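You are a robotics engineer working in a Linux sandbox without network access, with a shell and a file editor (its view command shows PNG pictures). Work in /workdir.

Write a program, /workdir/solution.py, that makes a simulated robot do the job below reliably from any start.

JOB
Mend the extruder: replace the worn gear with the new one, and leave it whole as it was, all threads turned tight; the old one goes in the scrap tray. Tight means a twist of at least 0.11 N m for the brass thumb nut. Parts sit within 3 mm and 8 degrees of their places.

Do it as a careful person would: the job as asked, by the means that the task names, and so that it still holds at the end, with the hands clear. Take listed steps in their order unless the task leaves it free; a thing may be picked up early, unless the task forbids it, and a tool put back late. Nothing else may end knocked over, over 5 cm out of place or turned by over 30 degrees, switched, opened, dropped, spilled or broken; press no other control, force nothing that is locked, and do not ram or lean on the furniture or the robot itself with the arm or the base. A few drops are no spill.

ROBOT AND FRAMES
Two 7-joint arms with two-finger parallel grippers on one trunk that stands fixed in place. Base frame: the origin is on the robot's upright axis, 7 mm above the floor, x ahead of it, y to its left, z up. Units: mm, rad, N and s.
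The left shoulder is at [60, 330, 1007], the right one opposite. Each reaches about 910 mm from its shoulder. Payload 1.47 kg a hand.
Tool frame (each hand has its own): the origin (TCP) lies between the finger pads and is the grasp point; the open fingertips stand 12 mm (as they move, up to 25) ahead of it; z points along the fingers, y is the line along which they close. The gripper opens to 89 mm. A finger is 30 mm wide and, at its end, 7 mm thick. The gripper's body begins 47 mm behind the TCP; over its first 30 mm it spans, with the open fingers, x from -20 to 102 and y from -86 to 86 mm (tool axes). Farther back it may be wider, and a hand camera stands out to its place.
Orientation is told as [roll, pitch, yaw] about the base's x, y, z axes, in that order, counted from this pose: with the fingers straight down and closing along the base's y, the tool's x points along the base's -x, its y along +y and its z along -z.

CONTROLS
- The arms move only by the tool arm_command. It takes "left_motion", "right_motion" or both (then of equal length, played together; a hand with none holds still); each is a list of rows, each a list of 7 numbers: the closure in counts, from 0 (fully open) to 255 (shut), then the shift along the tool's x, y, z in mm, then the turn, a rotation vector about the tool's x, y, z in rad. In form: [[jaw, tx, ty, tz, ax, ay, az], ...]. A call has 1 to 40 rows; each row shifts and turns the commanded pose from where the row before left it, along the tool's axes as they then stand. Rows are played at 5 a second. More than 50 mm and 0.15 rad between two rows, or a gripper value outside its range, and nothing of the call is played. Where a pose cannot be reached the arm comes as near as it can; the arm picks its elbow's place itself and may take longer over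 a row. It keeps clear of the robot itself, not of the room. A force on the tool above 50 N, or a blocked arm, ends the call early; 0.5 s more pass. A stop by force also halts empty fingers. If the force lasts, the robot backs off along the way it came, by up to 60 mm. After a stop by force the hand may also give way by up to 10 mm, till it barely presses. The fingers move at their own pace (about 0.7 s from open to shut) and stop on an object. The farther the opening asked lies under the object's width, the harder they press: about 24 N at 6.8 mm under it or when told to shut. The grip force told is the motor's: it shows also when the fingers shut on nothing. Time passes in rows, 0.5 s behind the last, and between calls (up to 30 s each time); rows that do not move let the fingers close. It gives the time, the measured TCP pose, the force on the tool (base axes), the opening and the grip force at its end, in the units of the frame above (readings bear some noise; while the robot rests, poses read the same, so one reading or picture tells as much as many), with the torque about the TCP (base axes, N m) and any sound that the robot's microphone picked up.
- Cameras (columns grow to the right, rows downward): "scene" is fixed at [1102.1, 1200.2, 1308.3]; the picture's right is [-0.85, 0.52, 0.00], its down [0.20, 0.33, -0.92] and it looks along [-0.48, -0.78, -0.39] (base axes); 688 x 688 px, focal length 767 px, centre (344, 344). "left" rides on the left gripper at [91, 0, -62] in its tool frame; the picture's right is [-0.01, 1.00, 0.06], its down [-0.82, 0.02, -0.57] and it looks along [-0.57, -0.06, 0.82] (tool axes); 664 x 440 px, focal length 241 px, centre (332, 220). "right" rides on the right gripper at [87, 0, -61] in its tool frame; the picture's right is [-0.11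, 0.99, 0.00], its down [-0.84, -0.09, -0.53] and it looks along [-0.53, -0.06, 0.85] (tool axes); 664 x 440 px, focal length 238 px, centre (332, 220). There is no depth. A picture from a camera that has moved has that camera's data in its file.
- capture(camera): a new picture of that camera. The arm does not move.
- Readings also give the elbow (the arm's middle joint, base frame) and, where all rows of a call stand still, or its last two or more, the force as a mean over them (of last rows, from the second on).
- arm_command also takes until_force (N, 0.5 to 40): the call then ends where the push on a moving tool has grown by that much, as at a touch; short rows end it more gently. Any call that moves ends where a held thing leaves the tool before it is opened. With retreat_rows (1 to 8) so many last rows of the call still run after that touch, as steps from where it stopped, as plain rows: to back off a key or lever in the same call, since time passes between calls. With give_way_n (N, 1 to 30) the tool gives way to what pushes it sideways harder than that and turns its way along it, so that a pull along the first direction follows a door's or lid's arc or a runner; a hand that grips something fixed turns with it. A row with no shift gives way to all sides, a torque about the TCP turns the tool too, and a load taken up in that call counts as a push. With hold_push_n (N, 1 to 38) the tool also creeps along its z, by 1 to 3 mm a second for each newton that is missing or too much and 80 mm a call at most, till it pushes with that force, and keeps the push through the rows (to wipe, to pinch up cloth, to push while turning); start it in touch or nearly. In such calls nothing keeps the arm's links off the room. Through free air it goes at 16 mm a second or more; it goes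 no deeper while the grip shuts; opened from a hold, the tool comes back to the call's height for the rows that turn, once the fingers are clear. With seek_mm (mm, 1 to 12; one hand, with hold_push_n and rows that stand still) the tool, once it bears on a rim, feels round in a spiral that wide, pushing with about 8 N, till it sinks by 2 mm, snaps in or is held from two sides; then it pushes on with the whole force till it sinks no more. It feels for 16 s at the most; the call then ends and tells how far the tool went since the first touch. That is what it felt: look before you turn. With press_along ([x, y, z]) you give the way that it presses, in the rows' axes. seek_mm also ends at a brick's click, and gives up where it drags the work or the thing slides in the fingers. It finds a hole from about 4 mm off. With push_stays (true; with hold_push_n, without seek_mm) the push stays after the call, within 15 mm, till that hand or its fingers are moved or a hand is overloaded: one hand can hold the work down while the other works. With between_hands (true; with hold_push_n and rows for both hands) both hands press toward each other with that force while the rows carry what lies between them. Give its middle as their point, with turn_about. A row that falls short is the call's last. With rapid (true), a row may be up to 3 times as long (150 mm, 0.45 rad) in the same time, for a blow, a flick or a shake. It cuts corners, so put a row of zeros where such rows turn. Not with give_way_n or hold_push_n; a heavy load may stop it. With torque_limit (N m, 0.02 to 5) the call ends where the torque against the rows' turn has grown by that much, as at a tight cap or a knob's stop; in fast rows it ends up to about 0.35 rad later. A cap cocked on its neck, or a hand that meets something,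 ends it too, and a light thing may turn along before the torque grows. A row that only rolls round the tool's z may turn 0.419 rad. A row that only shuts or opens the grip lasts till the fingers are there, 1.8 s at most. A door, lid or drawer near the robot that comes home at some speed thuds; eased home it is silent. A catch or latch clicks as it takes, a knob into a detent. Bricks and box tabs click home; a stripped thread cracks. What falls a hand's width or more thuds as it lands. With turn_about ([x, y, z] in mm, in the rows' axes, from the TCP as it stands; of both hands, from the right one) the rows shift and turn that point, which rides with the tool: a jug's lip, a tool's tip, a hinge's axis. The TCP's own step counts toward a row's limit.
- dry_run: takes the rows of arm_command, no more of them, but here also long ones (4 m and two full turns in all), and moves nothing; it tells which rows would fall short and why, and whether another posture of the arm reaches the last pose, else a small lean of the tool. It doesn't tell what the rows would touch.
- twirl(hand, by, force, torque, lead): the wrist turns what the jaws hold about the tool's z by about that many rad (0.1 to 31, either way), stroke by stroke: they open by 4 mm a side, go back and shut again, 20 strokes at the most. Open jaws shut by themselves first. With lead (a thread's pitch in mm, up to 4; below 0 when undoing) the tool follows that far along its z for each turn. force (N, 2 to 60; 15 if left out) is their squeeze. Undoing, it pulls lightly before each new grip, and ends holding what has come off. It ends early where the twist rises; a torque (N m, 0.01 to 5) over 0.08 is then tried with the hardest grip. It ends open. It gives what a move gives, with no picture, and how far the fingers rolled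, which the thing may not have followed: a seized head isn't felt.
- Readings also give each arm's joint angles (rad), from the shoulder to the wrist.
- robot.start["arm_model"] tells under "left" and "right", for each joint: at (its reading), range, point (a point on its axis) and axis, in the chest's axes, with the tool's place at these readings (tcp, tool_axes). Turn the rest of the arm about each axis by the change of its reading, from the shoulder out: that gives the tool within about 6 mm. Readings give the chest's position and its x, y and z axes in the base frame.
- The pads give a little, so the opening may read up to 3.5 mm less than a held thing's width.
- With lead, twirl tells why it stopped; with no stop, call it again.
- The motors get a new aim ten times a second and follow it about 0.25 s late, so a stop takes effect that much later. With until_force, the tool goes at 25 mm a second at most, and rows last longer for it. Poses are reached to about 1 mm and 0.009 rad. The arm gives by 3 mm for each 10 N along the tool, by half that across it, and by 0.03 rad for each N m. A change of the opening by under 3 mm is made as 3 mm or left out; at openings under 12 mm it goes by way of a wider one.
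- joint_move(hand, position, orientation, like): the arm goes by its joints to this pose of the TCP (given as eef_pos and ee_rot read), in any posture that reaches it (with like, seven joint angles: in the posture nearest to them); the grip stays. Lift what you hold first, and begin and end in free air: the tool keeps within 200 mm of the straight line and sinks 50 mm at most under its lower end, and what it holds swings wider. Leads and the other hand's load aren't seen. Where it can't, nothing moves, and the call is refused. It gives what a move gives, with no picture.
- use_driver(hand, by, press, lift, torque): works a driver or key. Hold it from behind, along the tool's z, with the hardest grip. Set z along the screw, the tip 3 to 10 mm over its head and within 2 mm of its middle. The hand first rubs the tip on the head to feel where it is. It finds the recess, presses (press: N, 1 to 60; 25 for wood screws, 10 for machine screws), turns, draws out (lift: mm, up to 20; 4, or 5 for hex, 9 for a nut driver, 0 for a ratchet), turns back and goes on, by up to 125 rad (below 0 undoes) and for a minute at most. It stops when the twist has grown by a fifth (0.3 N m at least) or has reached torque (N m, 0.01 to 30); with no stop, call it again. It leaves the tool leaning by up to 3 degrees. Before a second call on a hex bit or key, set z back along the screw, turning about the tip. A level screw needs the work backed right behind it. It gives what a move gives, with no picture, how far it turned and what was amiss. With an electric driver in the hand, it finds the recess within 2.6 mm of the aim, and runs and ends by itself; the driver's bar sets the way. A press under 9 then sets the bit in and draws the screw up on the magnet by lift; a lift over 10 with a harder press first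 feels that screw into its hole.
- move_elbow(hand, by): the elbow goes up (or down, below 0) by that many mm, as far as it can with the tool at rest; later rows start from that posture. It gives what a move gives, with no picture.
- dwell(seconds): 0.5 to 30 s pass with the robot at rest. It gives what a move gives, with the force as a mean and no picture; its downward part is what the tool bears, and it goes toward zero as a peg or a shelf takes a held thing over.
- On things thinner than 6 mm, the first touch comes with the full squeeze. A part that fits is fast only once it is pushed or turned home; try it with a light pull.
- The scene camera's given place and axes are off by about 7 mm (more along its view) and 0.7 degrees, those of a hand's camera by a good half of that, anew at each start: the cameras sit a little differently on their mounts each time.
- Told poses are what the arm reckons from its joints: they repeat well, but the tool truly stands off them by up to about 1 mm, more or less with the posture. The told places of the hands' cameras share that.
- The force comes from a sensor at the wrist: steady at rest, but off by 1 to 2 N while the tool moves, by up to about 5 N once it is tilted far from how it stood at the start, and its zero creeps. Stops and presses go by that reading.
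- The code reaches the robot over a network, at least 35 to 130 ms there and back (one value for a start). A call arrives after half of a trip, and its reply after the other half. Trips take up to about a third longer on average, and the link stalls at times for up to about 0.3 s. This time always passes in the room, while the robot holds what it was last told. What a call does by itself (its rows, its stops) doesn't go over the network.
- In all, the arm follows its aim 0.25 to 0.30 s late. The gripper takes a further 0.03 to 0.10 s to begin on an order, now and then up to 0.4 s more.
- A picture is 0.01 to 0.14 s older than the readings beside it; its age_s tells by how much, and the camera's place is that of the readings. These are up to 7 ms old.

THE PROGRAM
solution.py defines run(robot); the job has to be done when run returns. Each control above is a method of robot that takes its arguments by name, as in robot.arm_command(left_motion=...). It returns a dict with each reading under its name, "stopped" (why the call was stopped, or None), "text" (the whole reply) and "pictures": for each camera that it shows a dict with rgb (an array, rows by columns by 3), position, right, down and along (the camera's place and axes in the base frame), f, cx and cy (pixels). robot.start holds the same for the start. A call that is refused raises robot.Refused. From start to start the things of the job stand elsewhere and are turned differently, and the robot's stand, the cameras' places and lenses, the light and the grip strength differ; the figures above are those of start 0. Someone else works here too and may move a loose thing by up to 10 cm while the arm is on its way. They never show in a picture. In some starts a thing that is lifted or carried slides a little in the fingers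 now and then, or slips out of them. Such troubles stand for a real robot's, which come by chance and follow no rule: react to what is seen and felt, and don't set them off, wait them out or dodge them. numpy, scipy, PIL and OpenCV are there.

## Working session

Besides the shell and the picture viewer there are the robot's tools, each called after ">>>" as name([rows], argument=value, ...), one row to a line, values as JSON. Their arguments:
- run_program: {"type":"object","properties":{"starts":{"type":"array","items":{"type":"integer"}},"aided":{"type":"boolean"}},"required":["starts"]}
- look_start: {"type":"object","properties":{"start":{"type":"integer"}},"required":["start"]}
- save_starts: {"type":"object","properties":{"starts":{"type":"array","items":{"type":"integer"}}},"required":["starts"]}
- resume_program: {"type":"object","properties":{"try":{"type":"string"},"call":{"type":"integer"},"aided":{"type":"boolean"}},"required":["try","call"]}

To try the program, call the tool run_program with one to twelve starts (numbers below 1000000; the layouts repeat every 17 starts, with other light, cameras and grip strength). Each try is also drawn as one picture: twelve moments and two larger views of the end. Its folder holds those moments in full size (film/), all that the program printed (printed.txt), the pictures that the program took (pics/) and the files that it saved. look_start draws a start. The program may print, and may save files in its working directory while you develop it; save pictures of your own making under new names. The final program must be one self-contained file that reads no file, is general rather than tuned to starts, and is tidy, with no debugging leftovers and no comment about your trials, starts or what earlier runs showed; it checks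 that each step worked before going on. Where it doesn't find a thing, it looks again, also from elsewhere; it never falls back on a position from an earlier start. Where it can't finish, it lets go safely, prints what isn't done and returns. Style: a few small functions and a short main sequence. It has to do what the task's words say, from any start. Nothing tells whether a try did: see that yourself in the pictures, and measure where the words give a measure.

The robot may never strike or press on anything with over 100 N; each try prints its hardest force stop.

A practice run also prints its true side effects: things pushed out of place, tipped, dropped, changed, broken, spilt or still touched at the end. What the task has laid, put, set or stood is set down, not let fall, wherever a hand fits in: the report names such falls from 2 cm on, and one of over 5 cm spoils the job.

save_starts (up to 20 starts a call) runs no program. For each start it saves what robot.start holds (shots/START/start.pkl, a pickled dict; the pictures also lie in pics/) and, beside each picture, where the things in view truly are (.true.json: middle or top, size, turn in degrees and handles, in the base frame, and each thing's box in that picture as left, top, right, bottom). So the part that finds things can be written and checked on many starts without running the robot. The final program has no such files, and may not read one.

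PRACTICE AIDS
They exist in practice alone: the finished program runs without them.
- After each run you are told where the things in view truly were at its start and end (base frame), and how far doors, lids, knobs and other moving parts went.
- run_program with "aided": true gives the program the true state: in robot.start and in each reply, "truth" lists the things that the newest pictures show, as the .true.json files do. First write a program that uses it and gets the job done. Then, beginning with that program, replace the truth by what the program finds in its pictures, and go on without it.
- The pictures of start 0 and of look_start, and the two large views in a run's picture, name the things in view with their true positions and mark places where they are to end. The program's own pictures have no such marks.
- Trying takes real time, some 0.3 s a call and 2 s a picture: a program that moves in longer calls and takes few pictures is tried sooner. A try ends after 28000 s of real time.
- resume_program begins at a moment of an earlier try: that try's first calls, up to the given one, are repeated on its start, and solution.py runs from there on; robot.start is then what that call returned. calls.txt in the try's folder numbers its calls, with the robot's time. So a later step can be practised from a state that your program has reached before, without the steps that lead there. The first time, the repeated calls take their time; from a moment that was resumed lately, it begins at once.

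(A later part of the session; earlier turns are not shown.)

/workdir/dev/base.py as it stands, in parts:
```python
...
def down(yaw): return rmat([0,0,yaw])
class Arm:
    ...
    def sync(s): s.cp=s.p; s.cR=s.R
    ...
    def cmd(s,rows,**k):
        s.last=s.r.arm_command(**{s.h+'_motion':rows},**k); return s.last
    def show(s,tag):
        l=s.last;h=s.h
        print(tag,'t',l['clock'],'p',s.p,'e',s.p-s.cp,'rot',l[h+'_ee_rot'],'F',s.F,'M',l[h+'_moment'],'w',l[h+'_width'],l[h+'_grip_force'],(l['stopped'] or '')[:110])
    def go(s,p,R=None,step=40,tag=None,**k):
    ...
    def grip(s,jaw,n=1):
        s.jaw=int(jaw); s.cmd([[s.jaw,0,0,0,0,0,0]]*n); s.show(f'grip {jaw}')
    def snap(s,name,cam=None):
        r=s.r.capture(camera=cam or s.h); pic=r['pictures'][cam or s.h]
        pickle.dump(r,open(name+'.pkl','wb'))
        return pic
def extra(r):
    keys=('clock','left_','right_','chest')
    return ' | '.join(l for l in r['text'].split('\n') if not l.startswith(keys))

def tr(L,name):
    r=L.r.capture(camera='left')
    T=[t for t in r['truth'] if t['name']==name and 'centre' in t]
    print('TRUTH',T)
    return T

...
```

```bash
cd /workdir; cat runs/008_start0/printed.txt | sed 's/rot \[[^]]*\]//; s/ e \[[^]]*\]//; s/stopped in row \([0-9]*\) (left hand): the force on the tool changed.*/TOUCH/; s/left joints allow[^]]*\]//' | cut -c1-330; ls runs/008_start0/pics | grep png | tr '\n' ' '; tail -1 runs/008_start0/calls.txt
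```

```text
grip 255 t 503.3 p [549.5 -10.3 887.7]  F [-0.6 -0.1 -0.4] M [0.02, -0.09, 0.0] w 14.7 24.1 
TRUTH [{'name': 'new gear', 'centre': [621.0, 397.0, 985.0], 'size': [15.0, 15.0, 15.0], 'yaw': -30.0, 'tilt': 0, 'foot_top_z': [978.0, 993.0]}]
above t 511.1 p [622.4 395.7 968. ]  F [-0.1 -0.4  0.1] M [0.07, -0.02, 0.0] w 14.7 24.2 
down 0 t 514.0 p [623.3 395.8 952.3]  F [ 2.9 -1.2  0.8] M [0.04, -0.07, -0.01] w 14.7 23.4 
gear play[1, 0, 0] t 517.4 p [624.2 395.6 951.1]  F [-3.  -1.  -0.7] M [0.04, -0.04, 0.0] w 14.7 24.1 
gear play[-1, 0, 0] t 520.7 p [623.6 396.  950.7]  F [ 0.2 -1.   0.1] M [0.11, -0.06, -0.01] w 14.7 24.2 
gear play[0, 1, 0] t 524.8 p [623.5 396.1 950.5]  F [ 2.6 -1.4 -0.2] M [0.06, -0.1, 0.0] w 14.7 23.9 
gear play[0, -1, 0] t 529.4 p [623.4 395.8 950.5]  F [ 3.7 -0.1  0.7] M [0.05, -0.17, -0.01] w 14.7 24.2 
above t 533.4 p [621.8 396.3 965. ]  F [-0.3  0.1 -0.3] M [-0.01, -0.05, -0.01] w 14.7 23.9 
down 1 t 536.3 p [622.8 395.9 949.1]  F [ 3.2 -1.1  1.1] M [0.02, -0.08, 0.0] w 14.7 24.2 
above t 539.5 p [622.4 395.8 964.4]  F [-0.4  0.1 -0.2] M [-0.01, -0.06, 0.0] w 14.7 24.1 
down 2 t 542.3 p [622.8 395.9 948.1]  F [ 0.  -0.2  0. ] M [0.01, -0.03, 0.0] w 14.7 24.5 
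above t 545.4 p [620.1 396.1 963.6]  F [ 0.  -0.4  0.1] M [0.08, 0.0, 0.0] w 14.7 23.8 
down -1 t 547.0 p [620.1 396.2 962.5]  F [-0.8 -0.4  0.8] M [0.07, -0.1, 0.0] w 14.7 23.9 TOUCH
above t 549.6 p [619.8 396.2 966. ]  F [-0.4 -0.4 -0.3] M [0.07, -0.06, -0.01] w 14.7 23.3 
down -2 t 551.6 p [620.2 396.3 962.7]  F [-0.6 -0.7  0.6] M [0.12, -0.06, 0.0] w 14.7 24.2 TOUCH
down t 554.9 p [624.4 397.4 962.7]  F [-0.3 -0.3  0.6] M [0.04, -0.04, 0.0] w 14.7 24.0 TOUCH
seek t 560.0 p [623.3 395.4 947.4]  F [ 0.1 -0.1  0.8] M [0.02, 0.01, 0.0] w 14.7 24.1 stopped in row 3 (left hand): it sank and bears again, or is held from two sides; the commanded pose is now th
 | the left tool went since the first touch: [-1.6, -2.1, -15.3] | stopped in row 3 (left hand): it sank and bears again, or is held from two sides; the commanded pose is now the measured one
home t 561.3 p [623.2 395.4 947.4]  F [ 0.  -0.4  0.7] M [0.07, 0.0, 0.0] w 14.7 24.2 TOUCH
grip 195 t 562.3 p [623.2 395.4 947.3]  F [-0.3 -0.1  0.3] M [0.01, -0.04, 0.0] w 21.1 0.0 
TRUTH [{'name': 'new gear', 'centre': [623.0, 396.0, 921.0], 'size': [15.0, 15.0, 15.0], 'yaw': -32.0, 'tilt': 0, 'foot_top_z': [913.0, 929.0]}]
TRUTH [{'name': 'extruder', 'centre': [622.0, 396.0, 907.0], 'size': [130.0, 110.0, 107.0], 'yaw': -89.0, 'tilt': 0, 'foot_top_z': [853.0, 960.0]}]
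grip 255 t 570.0 p [680.1 240.6 881.9]  F [0.1 0.  0.1] M [0.01, 0.01, 0.0] w 49.9 23.4 
above t 577.6 p [622.2 397.  990.6]  F [-0.3  0.   0. ] M [0.0, -0.05, 0.0] w 49.9 23.9 
gear cover down 0 t 580.3 p [622.  397.  981.6]  F [-0.4 -0.2 -0.2] M [0.03, -0.06, 0.0] w 49.9 23.6 TOUCH
gear cover play[1, 0, 0] t 582.8 p [622.  396.9 981.8]  F [-0.6 -0.1 -0.2] M [0.0, -0.04, 0.0] w 49.9 23.8 
gear cover play[-1, 0, 0] t 587.2 p [620.3 396.9 981.7]  F [1.1 0.  0.4] M [0.09, -0.21, -0.05] w 49.9 23.8 
gear cover play[0, 1, 0] t 591.7 p [622.  397.2 982.4]  F [-0.6 -0.7  0.1] M [-0.03, -0.07, -0.02] w 49.9 23.5 
gear cover play[0, -1, 0] t 596.4 p [621.7 395.4 981.6]  F [-0.1  0.4 -0.5] M [0.03, -0.03, -0.02] w 49.9 23.4 
above t 600.3 p [623.4 396.6 992.2]  F [ 0.  -0.4 -0.5] M [0.07, 0.0, 0.0] w 49.9 23.8 
gear cover down 1 t 602.4 p [623.6 396.7 989.1]  F [-0.2 -0.2  0.5] M [0.04, -0.05, 0.0] w 49.9 24.1 TOUCH
above t 605.0 p [623.1 396.6 992.1]  F [-0.4 -0.3 -0.2] M [0.05, -0.07, 0.0] w 49.9 23.7 
gear cover down 2 t 607.0 p [623.4 396.7 989. ]  F [-0.6  0.   0.1] M [0.01, -0.04, 0.0] w 49.9 24.6 TOUCH
above t 609.6 p [620.5 396.4 992.9]  F [-0.4 -0.4 -0.4] M [0.06, -0.06, 0.0] w 49.9 24.1 
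gear cover down -1.5 t 612.2 p [620.7 396.7 978.3]  F [-0.4 -0.2 -0.4] M [0.05, -0.06, 0.0] w 49.9 23.7 
down t 616.6 p [623.4 397.3 989.3]  F [-0.1 -0.1  0.4] M [0.0, 0.01, 0.0] w 49.9 23.5 TOUCH
seek t 623.8 p [622.2 395.4 941.6]  F [-0.2 -0.2  0.6] M [0.05, 0.0, 0.0] w 49.9 23.6 stopped in row 3 (left hand): it sank and bears again, or is held from two sides; the commanded pose is now th
 | the left tool went since the first touch: [-1.3, -1.7, -47.4] | stopped in row 3 (left hand): it sank and bears again, or is held from two sides; the commanded pose is now the measured one
home t 625.1 p [622.3 395.4 941.6]  F [ 0.  -0.1  0.5] M [0.03, -0.01, 0.0] w 49.9 24.1 TOUCH
grip 60 t 626.1 p [622.2 395.4 941.6]  F [-0.3 -0.3  0.3] M [0.05, -0.04, 0.0] w 68.0 0.0 
TRUTH [{'name': 'gear cover', 'centre': [623.0, 396.0, 922.0], 'size': [50.0, 50.0, 17.0], 'yaw': -89.0, 'tilt': 0, 'foot_top_z': [913.0, 930.0]}]
grip 255 t 635.0 p [599.4 240.3 878.5]  F [-0.3 -0.4  0.3] M [0.06, -0.05, 0.0] w 49.9 23.9 
above t 642.3 p [622.  396.9 989.6]  F [ 0.  -0.3 -0.5] M [0.04, -0.01, 0.0] w 49.9 23.9 
finned cooler down 0 t 644.3 p [621.6 397.1 984.6]  F [-0.4  0.1 -0.4] M [-0.02, -0.05, 0.01] w 49.9 23.6 TOUCH
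finned cooler play[1, 0, 0] t 646.7 p [621.6 397.  984.8]  F [-0.5 -0.3 -0.3] M [0.04, -0.03, 0.0] w 49.9 24.3 
finned cooler play[-1, 0, 0] t 651.4 p [619.9 397.2 984.2]  F [-0.5 -0.7 -0.3] M [0.04, -0.12, -0.01] w 49.9 23.6 
finned cooler play[0, 1, 0] t 655.8 p [621.8 399.7 985.7]  F [-0.1 -1.2  2.5] M [0.02, -0.08, -0.01] w 49.9 23.9 
finned cooler play[0, -1, 0] t 660.2 p [621.7 394.6 985. ]  F [-0.2  1.4  0.6] M [0.07, 0.0, -0.02] w 49.9 23.7 
above t 663.9 p [622.7 396.7 989.5]  F [-0.5 -0.3 -0.7] M [0.05, -0.08, 0.0] w 49.9 23.5 
finned cooler down 1 t 665.9 p [622.6 396.6 985.5]  F [-0.4 -0.2  0.6] M [0.02, -0.07, 0.01] w 49.9 23.8 TOUCH
above t 668.5 p [622.6 396.6 989.8]  F [-0.5  0.2 -0.2] M [-0.02, -0.09, 0.0] w 49.9 24.2 
finned cooler down 2 t 670.5 p [623.1 396.5 985.8]  F [-0.3 -0.6  0.7] M [0.06, -0.05, 0.0] w 49.9 24.1 TOUCH
above t 673.1 p [619.5 397.3 989. ]  F [-0.1 -0.4 -0.1] M [0.06, -0.01, 0.0] w 49.9 23.8 
finned cooler down -1.5 t 675.9 p [620.2 396.8 974.9]  F [-0.3 -0.6 -0.2] M [0.07, -0.06, 0.0] w 49.9 23.9 
down t 679.7 p [623.1 397.5 985.6]  F [-0.4 -0.2  0.6] M [0.02, -0.03, 0.0] w 49.9 24.2 TOUCH
seek t 686.0 p [621.1 395.7 955.3]  F [-0.9 -0.6  0.3] M [0.12, -0.08, 0.01] w 49.9 23.3 stopped in row 3 (left hand): it sank and bears again, or is held from two sides; the commanded pose is now th
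 | the left tool went since the first touch: [-2.1, -1.9, -30.4] | stopped in row 3 (left hand): it sank and bears again, or is held from two sides; the commanded pose is now the measured one
home t 686.8 p [621.3 395.7 955.3]  F [-2.1 -0.7  4.5] M [0.1, 0.05, 0.01] w 49.9 23.8 
grip 60 t 688.3 p [621.2 395.7 955.2]  F [-0.7 -0.5  0. ] M [0.09, -0.1, 0.01] w 68.0 0.0 
TRUTH [{'name': 'finned cooler', 'centre': [623.0, 396.0, 936.0], 'size': [50.0, 50.0, 12.0], 'yaw': -89.0, 'tilt': 0, 'foot_top_z': [930.0, 942.0]}]
grip 255 t 698.1 p [520.9 269.7 882.8]  F [-0.5  0.1  0.3] M [0.0, -0.07, 0.01] w 49.9 23.9 
above t 705.6 p [622.  396.6 989.8]  F [-0.1 -0.2  0.8] M [0.03, -0.04, 0.01] w 49.9 24.2 
cooling fan down 0 t 706.9 p [622.1 396.6 989.8]  F [-0.2  0.   0.9] M [0.01, -0.03, 0.01] w 49.9 23.6 TOUCH
cooling fan play[1, 0, 0] t 710.4 p [624.3 396.3 989.9]  F [ 0.2 -0.8  0.2] M [0.11, 0.02, 0.0] w 49.9 24.1 
cooling fan play[-1, 0, 0] t 714.8 p [620.1 396.8 990. ]  F [-0.2 -0.3  0.1] M [0.05, -0.04, 0.01] w 49.9 24.0 
cooling fan play[0, 1, 0] t 719.1 p [621.8 398.7 990.1]  F [-0.6 -0.4  0.4] M [0.07, -0.1, 0.01] w 49.9 23.5 
cooling fan play[0, -1, 0] t 724.2 p [621.3 394.4 990.8]  F [-0.4 -0.8 -0.3] M [0.12, -0.05, 0.01] w 49.9 24.0 
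above t 727.7 p [621.8 397.3 991.5]  F [-0.4 -0.5  0.2] M [0.08, -0.07, 0.0] w 49.9 23.9 
cooling fan down 1 t 729.2 p [622.3 397.3 989.9]  F [-0.5 -0.2  0.7] M [0.04, -0.08, 0.0] w 49.9 23.8 TOUCH
above t 731.8 p [622.9 396.6 989.9]  F [-0.4 -0.3  0.3] M [0.04, -0.07, 0.0] w 49.9 23.8 
cooling fan down 2 t 733.2 p [623.7 396.4 990. ]  F [-0.5 -0.2  0.7] M [0.02, -0.09, 0.01] w 49.9 23.6 TOUCH
above t 735.8 p [619.9 396.4 989.8]  F [-0.3 -0.6  0. ] M [0.1, -0.04, 0.0] w 49.9 24.2 
cooling fan down -1.5 t 738.4 p [619.8 396.2 976.2]  F [ 0.1 -0.1  0.3] M [0.03, -0.05, 0.0] w 49.9 23.8 
down t 742.0 p [621.2 397.2 988.6]  F [-2.5 -1.4 -0.1] M [0.06, 0.06, -0.06] w 49.9 23.9 TOUCH
seek t 745.9 p [621.  397.  971.8]  F [ 0.  -0.7  1.3] M [0.06, 0.05, 0.01] w 49.9 23.7 stopped in row 3 (left hand): it sank and bears again, or is held from two sides; the commanded pose is now th
 | the left tool went since the first touch: [-0.4, -0.3, -11.2] | stopped in row 3 (left hand): it sank and bears again, or is held from two sides; the commanded pose is now the measured one
home t 747.2 p [620.9 397.  971.8]  F [ 0.  -0.4  0.3] M [0.07, 0.0, 0.01] w 49.9 23.8 TOUCH
grip 60 t 748.3 p [621.  397.  971.7]  F [ 0.  -0.5  0.2] M [0.08, -0.01, 0.01] w 68.0 0.1 
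TRUTH [{'name': 'cooling fan', 'centre': [623.0, 397.0, 948.0], 'size': [50.0, 50.0, 11.0], 'yaw': -89.0, 'tilt': 0, 'foot_top_z': [942.0, 953.0]}]
220_left.png 228_left.png 229_left.png 270_left.png 271_left.png 272_left.png 279_left.png 316_left.png 323_left.png 359_left.png 367_left.png 403_left.png 366 749.4 s capture
```

```bash
cd /workdir; cat dev/base.py > solution.py; cat >> solution.py <<'E'
def exact(L,p,R=None):
    p=np.array(p,float); R=L.cR if R is None else R
    for i in range(4):
        L.sync(); L.go(p,R)
        if np.linalg.norm(L.p-p)<.3: break
    L.show('exact %d'%i)
def top(L,c):
    L.sync(); L.go([*c,1010],down(-2.4)); L.grip(240); L.go([*c,1002]); L.go([*c,985],step=1.5,until_force=3,tag='TOP'); z=L.p[2]-25.5
    L.go([*c,1010]); L.grip(185); exact(L,[*c,z-9+26]); print('top',z)
def run(robot):
    L=Arm(robot,'left'); L.jaw=170
    L.go([520.5,159.3,1020],down(-1.57)); L.go([520.5,159.3,895]); exact(L,[520.5,159.3,883]); L.grip(255)
    L.go([520.5,159.3,1020]); c=[603.3,415.]
    L.go([*c,1020],down(-2.4)); exact(L,[*c,996]); L.snap('a')
    L.go([*c,984],step=1.5,until_force=3,tag='touch')
    L.cmd([[255,0,0,0,0,0,0]]*3,hold_push_n=5,seek_mm=2); L.show('seek'); print(extra(L.last)); L.sync(); tr(L,'brass thumb nut')
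    for i in range(2):
        L.last=robot.twirl(hand='left',by=6.28,lead=1.0,torque=0.15,force=15); L.show('twirl'); print(extra(L.last)); L.jaw=185
        top(L,c)
    for i in range(3):
        L.last=robot.twirl(hand='left',by=31,lead=1.0,torque=0.15,force=15); L.show('twirl'); print(extra(L.last))
        if L.last['stopped']: break
    L.jaw=185; top(L,c); tr(L,'brass thumb nut'); L.grip(255); L.grip(255,3)
    for i in range(8):
        L.cmd([[255,0,0,0,0,0,0.03]]+[[255,0,0,0,0,0,0]]*2); L.show('creep')
        if abs(L.last['left_moment'][2])>.17: break
    L.sync();L.grip(185); L.go([*c,1020]); tr(L,'brass thumb nut');tr(L,'extruder')
E
```

```text
(no output)
```

>>> resume_program(try="runs/008_start0", call=366, aided=true)

```text
start 0: the program crashed; ended at 810 s after 19 calls; force stops 0; side effects: none; picture: runs/009_start0/film.png
truly, at the start (base frame, mm): extruder middle [623.0, 396.0, 907.0], turned -89.0 degrees; new gear middle [636.0, -90.0, 865.0], turned -30.0 degrees; gear cover middle [623.0, 396.0, 922.0], turned -89.0 degrees; finned cooler middle [623.0, 396.0, 936.0], turned -89.0 degrees; cooling fan middle [623.0, 396.0, 948.0], turned -89.0 degrees; brass thumb nut middle [604.0, 415.0, 961.0], turned 116.0 degrees; brass thumb nut middle [643.0, 378.0, 961.0], turned 53.0 degrees; scrap tray top [616.0, 90.0, 857.0], turned -101.0 degrees; scrap tray middle [616.0, 90.0, 874.0], turned -101.0 degrees; spares tray middle [631.0, -77.0, 868.0], turned -103.0 degrees
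truly, at the end (base frame, mm): extruder middle [623.0, 397.0, 907.0], turned -89.0 degrees; gear cover middle [624.0, 396.0, 922.0], turned -90.0 degrees; finned cooler middle [623.0, 396.0, 936.0], turned -90.0 degrees; cooling fan middle [542.0, 274.0, 859.0], turned -2.0 degrees; brass thumb nut middle [604.0, 415.0, 963.0], turned 58.0 degrees; brass thumb nut middle [520.0, 200.0, 860.0], turned -135.0 degrees; worn gear middle [616.0, 90.0, 865.0], turned -90.0 degrees; scrap tray top [616.0, 90.0, 857.0], turned -101.0 degrees; pasted board middle [792.0, 532.0, 856.0], turned -85.0 degrees; reflow hot plate middle [879.0, 434.0, 885.0], turned -89.0 degrees; soldering iron middle [872.0, 304.0, 893.0], turned -89.0 degrees; soldering iron rest middle [893.0, 304.0, 878.0], turned -89.0 degrees; extruder leaflet middle [600.0, 753.0, 989.0], turned -89.0 degrees; kit board middle [813.0, 169.0, 858.0], turned -98.0 degrees; scrap tray middle [616.0, 90.0, 874.0], turned -101.0 degrees; plywood corner piece middle [871.0, 647.0, 876.0], turned -77.0 degrees
truly, parts that move: hot air gun trigger slides from 0 (shut) to 9 (open) mm: -0 at the start, -0 to -0 on the way, -0 at the end; brass wool slides from 0 (shut) to 10 (open) mm: -0 at the start, -0 to -0 on the way, -0 at the end
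 and bears again, or is held from two sides; the commanded pose is now th
left joints allow a turn about the tool's z of: [3.665, -2.618] | the left tool went since the first touch: [2.2, 0.7, -3.7] | stopped in row 3 (left hand): it sank and bears again, or is held from two sides; the commanded pose is now the measured one
TRUTH [{'name': 'brass thumb nut', 'centre': [604.0, 415.0, 963.0], 'size': [17.0, 17.0, 13.0], 'yaw': 58.0, 'tilt': 0, 'foot_top_z': [957.0, 970.0]}, {'name': 'brass thumb nut', 'centre': [520.0, 200.0, 860.0], 'size': [17.0, 17.0, 13.0], 'yaw': -135.0, 'tilt': 0, 'foot_top_z': [853.0, 866.0]}]
twirl t 806.0 p [605.1 415.2 986.4] e [-0.8 -0.6 -0.2] rot [0.005, 0.008, 0.736] F [-0.1 -0.1  0.2] M [0.01, -0.02, 0.0] w 25.9 0.0 
fingers rolled: 6.283 | strokes: 3
clock: 809.5
left_eef_pos: [604.1, 413.7, 995.4]
left_ee_rot: [0.002, 0.005, -0.496]
left_ft_force: [0.1, -0.2, 0.3]
left_moment: [0.02, 0.02, 0.0]
left_width: 25.9
left_grip_force: 0.0
left_joint angles: [-0.958, 1.531, 2.169, 1.522, -1.559, 2.176, -3.058]
left_elbow: [263.1, 543.9, 1048.1]
left hand out of reach, approached as far as the arm can: row 10 (row 10: joint 7 at its end (1 is at the shoulder); short by 1.0 mm and 0.122 rad)
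right_eef_pos: [418.7, -439.7, 1200.3]
right_ee_rot: [0.0, -0.005, -1.204]
right_ft_force: [0.2, 0.0, 0.7]
right_moment: [0.01, 0.02, 0.03]
right_width: 30.1
right_grip_force: 0.0
right_joint angles: [0.379, -0.302, -0.513, 1.623, -0.154, 1.78, -2.084]
right_elbow: [29.1, -370.0, 1299.7]
left joints allow a turn about the tool's z of: [0.0, -6.109]
chest position: [0.1, -0.0, 1006.9]
chest axes: [[1.0, 0.0, 0.0], [0.0, 1.0, 0.0], [0.0, 0.0, 1.0]]
Traceback (most recent call last):
  File "solution.py", line 80, in run
    top(L,c)
    ~~~^^^^^
  File "solution.py", line 69, in top
    L.sync(); L.go([*c,1010],down(-2.4)); L.grip(240); L.go([*c,1002]); L.go([*c,985],step=1.5,until_force=3,tag='TOP'); z=L.p[2]-25.5
              ~~~~^^^^^^^^^^^^^^^^^^^^^^
  File "solution.py", line 39, in go
    elif np.linalg.norm(s.p-s.cp)>6 and 'hold_push_n' not in k: print(s.last['text']); raise RuntimeError('short')
                                                                                       ^^^^^^^^^^^^^^^^^^^^^^^^^^^
RuntimeError: short
```

```bash
cd /workdir; cat runs/009_start0/printed.txt | sed 's/ e \[[^]]*\]//; s/stopped in row \([0-9]*\) (left hand): the force on the tool changed.*/TOUCH/; s/left joints allow[^]]*\]//' | cut -c1-330; ls runs/009_start0/pics | grep png | tr '\n' ' '; tail -1 runs/009_start0/calls.txt
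```

```text
exact 3 t 771.2 p [520.4 160.1 883.3] rot [-0.011, -0.003, -1.571] F [-0.1 -0.2  0.1] M [0.04, -0.01, 0.01] w 29.6 0.0 
grip 255 t 772.5 p [520.4 160.1 883.2] rot [-0.011, -0.003, -1.571] F [ 0.  -0.3  0.5] M [0.05, 0.02, 0.01] w 16.8 23.7 
exact 3 t 779.5 p [603.6 415.  996.5] rot [-0.007, -0.002, -2.403] F [-0.6 -0.6  0. ] M [0.09, -0.09, 0.0] w 16.8 24.0 
touch t 781.6 p [603.6 415.1 990.7] rot [-0.007, -0.002, -2.403] F [-0.6 -0.4  0.9] M [0.06, -0.07, 0.0] w 16.8 23.7 TOUCH
seek t 787.3 p [605.9 415.8 986.6] rot [-0.005, -0.003, -2.403] F [-0.7 -0.2  1.2] M [0.06, -0.11, 0.01] w 16.8 24.2 stopped in row 3 (left hand): it sank and bears again, or is held from two sides; the commanded pose is now th
 | the left tool went since the first touch: [2.2, 0.7, -3.7] | stopped in row 3 (left hand): it sank and bears again, or is held from two sides; the commanded pose is now the measured one
TRUTH [{'name': 'brass thumb nut', 'centre': [604.0, 415.0, 963.0], 'size': [17.0, 17.0, 13.0], 'yaw': 58.0, 'tilt': 0, 'foot_top_z': [957.0, 970.0]}, {'name': 'brass thumb nut', 'centre': [520.0, 200.0, 860.0], 'size': [17.0, 17.0, 13.0], 'yaw': -135.0, 'tilt': 0, 'foot_top_z': [853.0, 866.0]}]
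twirl t 806.0 p [605.1 415.2 986.4] rot [0.005, 0.008, 0.736] F [-0.1 -0.1  0.2] M [0.01, -0.02, 0.0] w 25.9 0.0 
fingers rolled: 6.283 | strokes: 3
clock: 809.5
left_eef_pos: [604.1, 413.7, 995.4]
left_ee_rot: [0.002, 0.005, -0.496]
left_ft_force: [0.1, -0.2, 0.3]
left_moment: [0.02, 0.02, 0.0]
left_width: 25.9
left_grip_force: 0.0
left_joint angles: [-0.958, 1.531, 2.169, 1.522, -1.559, 2.176, -3.058]
left_elbow: [263.1, 543.9, 1048.1]
left hand out of reach, approached as far as the arm can: row 10 (row 10: joint 7 at its end (1 is at the shoulder); short by 1.0 mm and 0.122 rad)
right_eef_pos: [418.7, -439.7, 1200.3]
right_ee_rot: [0.0, -0.005, -1.204]
right_ft_force: [0.2, 0.0, 0.7]
right_moment: [0.01, 0.02, 0.03]
right_width: 30.1
right_grip_force: 0.0
right_joint angles: [0.379, -0.302, -0.513, 1.623, -0.154, 1.78, -2.084]
right_elbow: [29.1, -370.0, 1299.7]

chest position: [0.1, -0.0, 1006.9]
chest axes: [[1.0, 0.0, 0.0], [0.0, 1.0, 0.0], [0.0, 0.0, 1.0]]
Traceback (most recent call last):
  File "solution.py", line 80, in run
    top(L,c)
    ~~~^^^^^
  File "solution.py", line 69, in top
    L.sync(); L.go([*c,1010],down(-2.4)); L.grip(240); L.go([*c,1002]); L.go([*c,985],step=1.5,until_force=3,tag='TOP'); z=L.p[2]-25.5
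              ~~~~^^^^^^^^^^^^^^^^^^^^^^
  File "solution.py", line 39, in go
    elif np.linalg.norm(s.p-s.cp)>6 and 'hold_push_n' not in k: print(s.last['text']); raise RuntimeError('short')
                                                                                       ^^^^^^^^^^^^^^^^^^^^^^^^^^^
RuntimeError: short
405_left.png 419_left.png 422_left.png 385 809.5 s arm_command
```

>>> save_starts(starts=[17,19,36,53,22,39,32,49,28,29,30,33])

```text
shots/17: start.pkl, pics/000_scene.true.json, pics/000_right.true.json, pics/000_left.true.json
shots/19: start.pkl, pics/000_scene.true.json, pics/000_right.true.json, pics/000_left.true.json
shots/36: start.pkl, pics/000_scene.true.json, pics/000_right.true.json, pics/000_left.true.json
shots/53: start.pkl, pics/000_scene.true.json, pics/000_right.true.json, pics/000_left.true.json
shots/22: start.pkl, pics/000_scene.true.json, pics/000_right.true.json, pics/000_left.true.json
shots/39: start.pkl, pics/000_scene.true.json, pics/000_right.true.json, pics/000_left.true.json
shots/32: start.pkl, pics/000_scene.true.json, pics/000_right.true.json, pics/000_left.true.json
shots/49: start.pkl, pics/000_scene.true.json, pics/000_right.true.json, pics/000_left.true.json
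shots/28: start.pkl, pics/000_scene.true.json, pics/000_right.true.json, pics/000_left.true.json
shots/29: start.pkl, pics/000_scene.true.json, pics/000_right.true.json, pics/000_left.true.json
shots/30: start.pkl, pics/000_scene.true.json, pics/000_right.true.json, pics/000_left.true.json
shots/33: start.pkl, pics/000_scene.true.json, pics/000_right.true.json, pics/000_left.true.json
```

```bash
cd /workdir; cat > dev/ov2.py <<'E'
import json,pickle,glob,numpy as np,os
for s in sorted(map(int,os.listdir('shots')),key=lambda s:(s%17,s)):
    T={}
    for f in glob.glob(f'shots/{s}/pics/*.true.json'):
        for t in json.load(open(f))['things']:
            if 'centre' in t and 'size' in t: T[t['name']]=t
    if s%17 in (0,2,5,15,11,12,13,16): print(s%17,s,*[(n[:8],[int(v) for v in T[n]['centre']],int(T[n]['size'][0]),int(T[n]['yaw'])) for n in ('extruder','new gear','scrap tray','extruder leaflet') if n in T])
st=pickle.load(open('shots/0/start.pkl','rb'))
for h in ('left','right'):
    m=st['arm_model'][h];P=np.array(m['point']);A=np.array(m['axis'])
    print(np.linalg.norm(P[3]-P[1]),np.linalg.norm(P[5]-P[3]),np.array(m['tcp'])-P[5])
E
python3 dev/ov2.py
```

```text
0 0 ('extruder', [623, 396, 907], 130, -89) ('new gear', [636, -90, 865], 15, -30) ('scrap tr', [616, 90, 874], 121, -101)
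0 17 ('extruder', [623, 396, 907], 130, -89) ('new gear', [636, -90, 865], 15, -30) ('scrap tr', [616, 89, 874], 121, -101)
2 2 ('extruder', [701, 186, 917], 128, -96) ('new gear', [627, -235, 875], 15, -88) ('scrap tr', [658, -53, 885], 112, -81)
2 19 ('extruder', [701, 186, 917], 128, -96) ('new gear', [627, -235, 875], 15, -88)
2 36 ('extruder', [701, 186, 917], 128, -96) ('new gear', [627, -235, 875], 15, -88) ('scrap tr', [658, -53, 885], 112, -81)
2 53 ('extruder', [701, 186, 917], 128, -96) ('new gear', [627, -235, 875], 15, -88) ('scrap tr', [658, -53, 885], 112, -81)
5 5
5 22 ('extruder', [587, 164, 913], 120, -91) ('new gear', [544, -173, 874], 14, -172) ('scrap tr', [511, -7, 883], 116, -84)
5 39 ('extruder', [587, 164, 913], 120, -91) ('new gear', [544, -173, 874], 14, -172) ('scrap tr', [511, -7, 883], 116, -84)
11 11 ('extruder', [642, 342, 918], 124, -18) ('new gear', [663, 130, 878], 14, 5) ('scrap tr', [700, -38, 888], 125, -128)
11 28 ('extruder', [642, 342, 918], 124, -18) ('new gear', [663, 130, 878], 14, 5)
12 12 ('extruder', [621, 69, 921], 124, -49) ('new gear', [624, -247, 881], 14, -154) ('scrap tr', [631, -90, 890], 115, -74)
12 29 ('extruder', [621, 69, 921], 124, -49) ('new gear', [624, -247, 881], 14, -154) ('scrap tr', [631, -90, 890], 115, -74)
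13 13 ('extruder', [644, 309, 908], 128, -177) ('new gear', [624, 128, 867], 15, 135) ('scrap tr', [621, -94, 875], 124, -91)
13 30 ('extruder', [644, 309, 908], 128, -177) ('new gear', [624, 128, 867], 15, 135)
15 15 ('extruder', [694, 273, 912], 122, -88) ('new gear', [640, 65, 873], 14, -102)
15 32 ('extruder', [694, 273, 912], 122, -88) ('new gear', [640, 65, 873], 14, -102) ('scrap tr', [672, -191, 882], 116, -104)
15 49 ('extruder', [694, 273, 912], 122, -88) ('new gear', [640, 65, 873], 14, -102)
16 16 ('extruder', [651, 221, 909], 127, -37) ('new gear', [568, -196, 868], 15, -71) ('scrap tr', [577, -30, 876], 116, -110)
16 33 ('extruder', [651, 221, 909], 127, -37) ('new gear', [568, -196, 868], 15, -71) ('scrap tr', [577, -30, 876], 116, -110)
297.6261245253851 351.1544104806317 [  65.1   40.5 -246.5]
297.6454938345279 351.1823030848793 [  45.1   61.5 -246.7]
```

```bash
cd /workdir; cat > dev/t1.py <<'E'
import pickle,os,json,glob,numpy as np,cv2
def truth(s):
    T={}
    for s2 in sorted(map(int,os.listdir('shots'))):
        if s2%17==s%17:
            for f in glob.glob(f'shots/{s2}/pics/*.true.json'):
                for t in json.load(open(f))['things']:
                    if 'centre' in t and 'size' in t: T[t['name']]=t
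    return T
def top(pic,x0,y0,nx,ny,z,res):
    M=np.array([pic['right'],pic['down'],pic['along']]);K=np.array([[pic['f'],0,pic['cx']-.5],[0,pic['f'],pic['cy']-.5],[0,0,1]])
    H=K@M@np.c_[[0,res,0],[res,0,0],np.array([x0,y0,z])-pic['position']]
    return cv2.warpPerspective(pic['rgb'],H,(ny,nx),flags=cv2.INTER_LINEAR|cv2.WARP_INVERSE_MAP)
if __name__=='__main__':
    ims=[]
    for s in range(17):
        st=pickle.load(open(f'shots/{s}/start.pkl','rb')); z=truth(s)['extruder']['foot_top_z'][0]
        a=top(st['pictures']['right'],380,-420,190,400,z,2.5);b=top(st['pictures']['left'],380,-420,190,400,z,2.5)
        im=np.where((a.astype(int).sum(2)*(np.arange(400)<170)*2>b.astype(int).sum(2))[...,None],a,b).copy()
        cv2.circle(im,(int((330+420)/2.5),int((60-380)/2.5)),int(655/2.5),(255,255,255),1)
        cv2.circle(im,(int((-330+420)/2.5),int((60-380)/2.5)),int(655/2.5),(0,255,255),1)
        cv2.putText(im,str(s),(5,20),0,.7,(255,255,0),2);ims.append(im)
    ims+=[ims[0]*0]*3
    cv2.imwrite('out/a.png',np.vstack([np.hstack(ims[i:i+4]) for i in range(0,20,4)])[...,::-1])
E
python3 dev/t1.py
```

```text
(no output)
```

View /workdir/out/a.png

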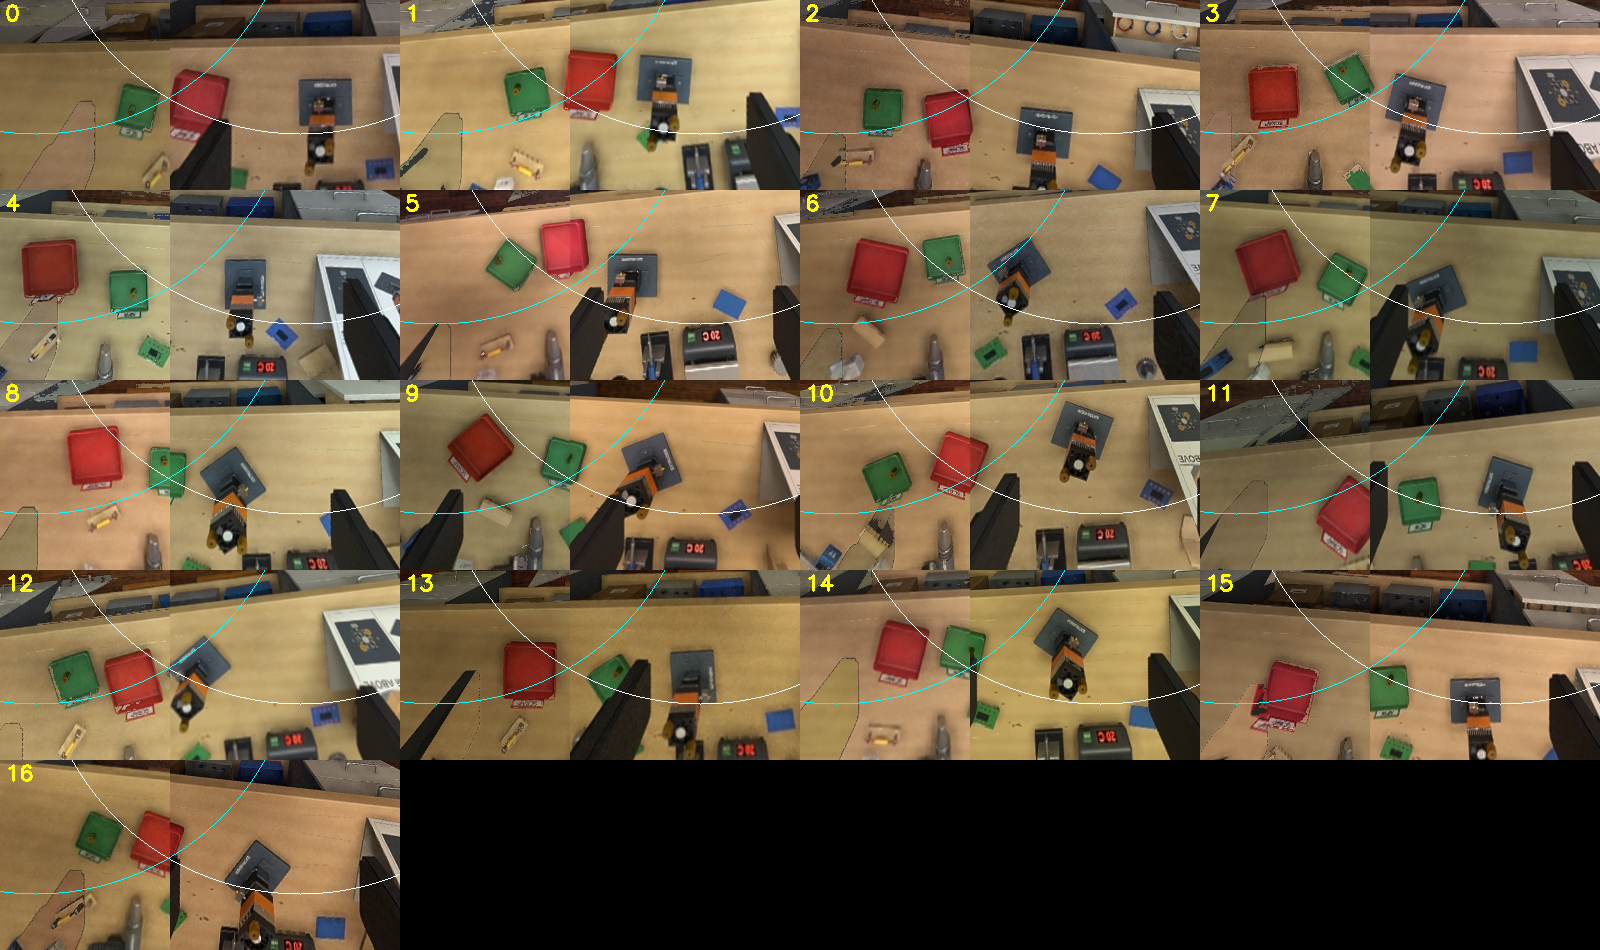

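```bash
cd /workdir; python3 -c "
import pickle,numpy as np
for s in list(range(17))+[17,19,36,22]:
    st=pickle.load(open(f'shots/{s}/start.pkl','rb'))
    print(s,np.round(st['left_joint angles'],1).tolist(),np.round(st['right_joint angles'],1).tolist(),st['left_eef_pos'],[int(st['pictures'][c]['f']) for c in ('left','right')], np.round(st['pictures']['left']['position']-st['left_eef_pos']))
"
```

```text
0 [-0.7, -0.6, 0.2, 1.8, 0.1, 1.9, 2.6] [0.8, -0.1, 0.1, 1.6, 0.0, 1.6, -2.2] [308.6, 436.0, 1213.5] [241, 237] [-91.   0.  60.]
1 [1.2, -0.7, -0.4, 1.9, -0.3, 1.9, -2.4] [0.8, -0.0, 0.1, 1.3, -0.0, 1.8, -2.2] [307.2, 243.0, 1183.7] [232, 243] [-93.   6.  63.]
2 [1.1, -0.6, -0.4, 1.8, -0.2, 1.8, -2.4] [0.7, -0.2, -0.1, 1.5, -0.0, 1.8, -2.5] [331.7, 208.0, 1194.4] [246, 253] [-92.   5.  64.]
3 [1.2, -0.5, -0.5, 1.8, -0.2, 1.8, -2.4] [1.1, -0.3, -0.4, 1.7, -0.1, 1.8, -2.5] [354.2, 168.0, 1189.4] [252, 276] [-93.  -3.  63.]
4 [1.3, -0.7, -0.5, 1.8, -0.3, 1.9, -2.3] [0.6, -0.2, 0.0, 1.7, 0.0, 1.6, -2.5] [314.4, 233.7, 1210.5] [261, 234] [-88.   5.  63.]
5 [0.8, -0.7, -0.4, 2.0, -0.3, 1.7, -2.7] [0.5, 0.0, 0.1, 1.5, -0.0, 1.6, -2.6] [357.1, 294.1, 1140.2] [261, 235] [-90.  -3.  60.]
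6 [1.1, -0.5, -0.4, 1.7, -0.2, 1.9, -2.5] [0.6, -0.1, 0.1, 1.4, 0.0, 1.8, -2.5] [331.0, 209.0, 1232.9] [267, 237] [-91.  -4.  63.]
7 [1.5, -0.9, -0.7, 2.0, -0.6, 1.9, -2.3] [0.6, -0.2, 0.1, 1.8, 0.0, 1.6, -2.5] [368.1, 281.8, 1138.0] [288, 251] [-95.  -2.  66.]
8 [1.1, -0.6, -0.4, 2.0, -0.2, 1.7, -2.4] [0.7, -0.2, -0.1, 1.6, -0.0, 1.7, -2.5] [338.7, 196.4, 1150.3] [274, 240] [-93.   1.  65.]
9 [1.5, -0.8, -0.9, 1.8, -0.6, 1.8, -2.6] [0.6, -0.2, 0.0, 1.8, 0.0, 1.6, -2.5] [436.1, 347.1, 1140.9] [281, 269] [-85.   1.  62.]
10 [1.2, -0.9, -0.6, 2.0, -0.5, 1.9, -2.5] [0.7, 0.1, 0.1, 1.4, -0.0, 1.7, -2.3] [340.3, 314.2, 1163.1] [230, 269] [-91.  -4.  66.]
11 [1.2, -0.8, -0.4, 1.9, -0.3, 1.9, -2.4] [0.7, -0.0, 0.1, 1.5, 0.0, 1.6, -2.4] [289.6, 263.4, 1191.9] [273, 231] [-87.  -5.  60.]
12 [0.8, -0.4, -0.2, 1.7, -0.1, 1.9, -2.6] [0.6, -0.2, 0.0, 1.6, 0.0, 1.8, -2.5] [340.7, 194.1, 1226.8] [289, 280] [-87.  -2.  62.]
13 [-1.1, -0.7, 0.5, 2.0, 0.3, 1.8, 2.5] [0.7, 0.0, 0.1, 1.5, 0.0, 1.6, -2.4] [340.8, 403.8, 1151.5] [236, 260] [-89.  -2.  61.]
14 [1.3, -0.8, -0.5, 2.0, -0.4, 1.8, -2.3] [0.7, -0.2, 0.1, 1.7, 0.0, 1.7, -2.3] [318.0, 228.4, 1149.7] [259, 229] [-88.   2.  62.]
15 [1.3, -0.7, -0.5, 1.8, -0.3, 1.9, -2.3] [0.8, -0.1, 0.1, 1.5, 0.0, 1.8, -2.3] [324.4, 219.6, 1199.4] [271, 272] [-91.  -4.  66.]
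16 [1.0, -0.7, -0.4, 2.1, -0.2, 1.7, -2.5] [0.7, 0.0, 0.1, 1.4, 0.0, 1.7, -2.4] [315.5, 230.9, 1147.3] [263, 251] [-93.  -2.  62.]
17 [-1.1, -0.5, 0.5, 1.7, 0.2, 1.9, 2.5] [0.8, 0.1, 0.1, 1.5, -0.0, 1.6, -2.3] [357.3, 439.9, 1208.5] [257, 250] [-90.  -2.  63.]
19 [0.9, -0.6, -0.3, 2.0, -0.2, 1.7, -2.5] [0.6, -0.1, 0.1, 1.4, 0.0, 1.8, -2.5] [338.6, 196.8, 1140.0] [270, 280] [-94.   6.  64.]
36 [1.1, -0.8, -0.4, 1.9, -0.3, 1.9, -2.4] [0.8, -0.3, -0.2, 1.8, -0.0, 1.6, -2.5] [297.7, 255.0, 1190.3] [260, 238] [-92.  -3.  61.]
22 [1.1, -0.8, -0.4, 2.0, -0.3, 1.9, -2.4] [0.7, -0.2, -0.0, 1.6, -0.0, 1.7, -2.5] [293.4, 260.0, 1175.5] [273, 239] [-90.   6.  65.]
```

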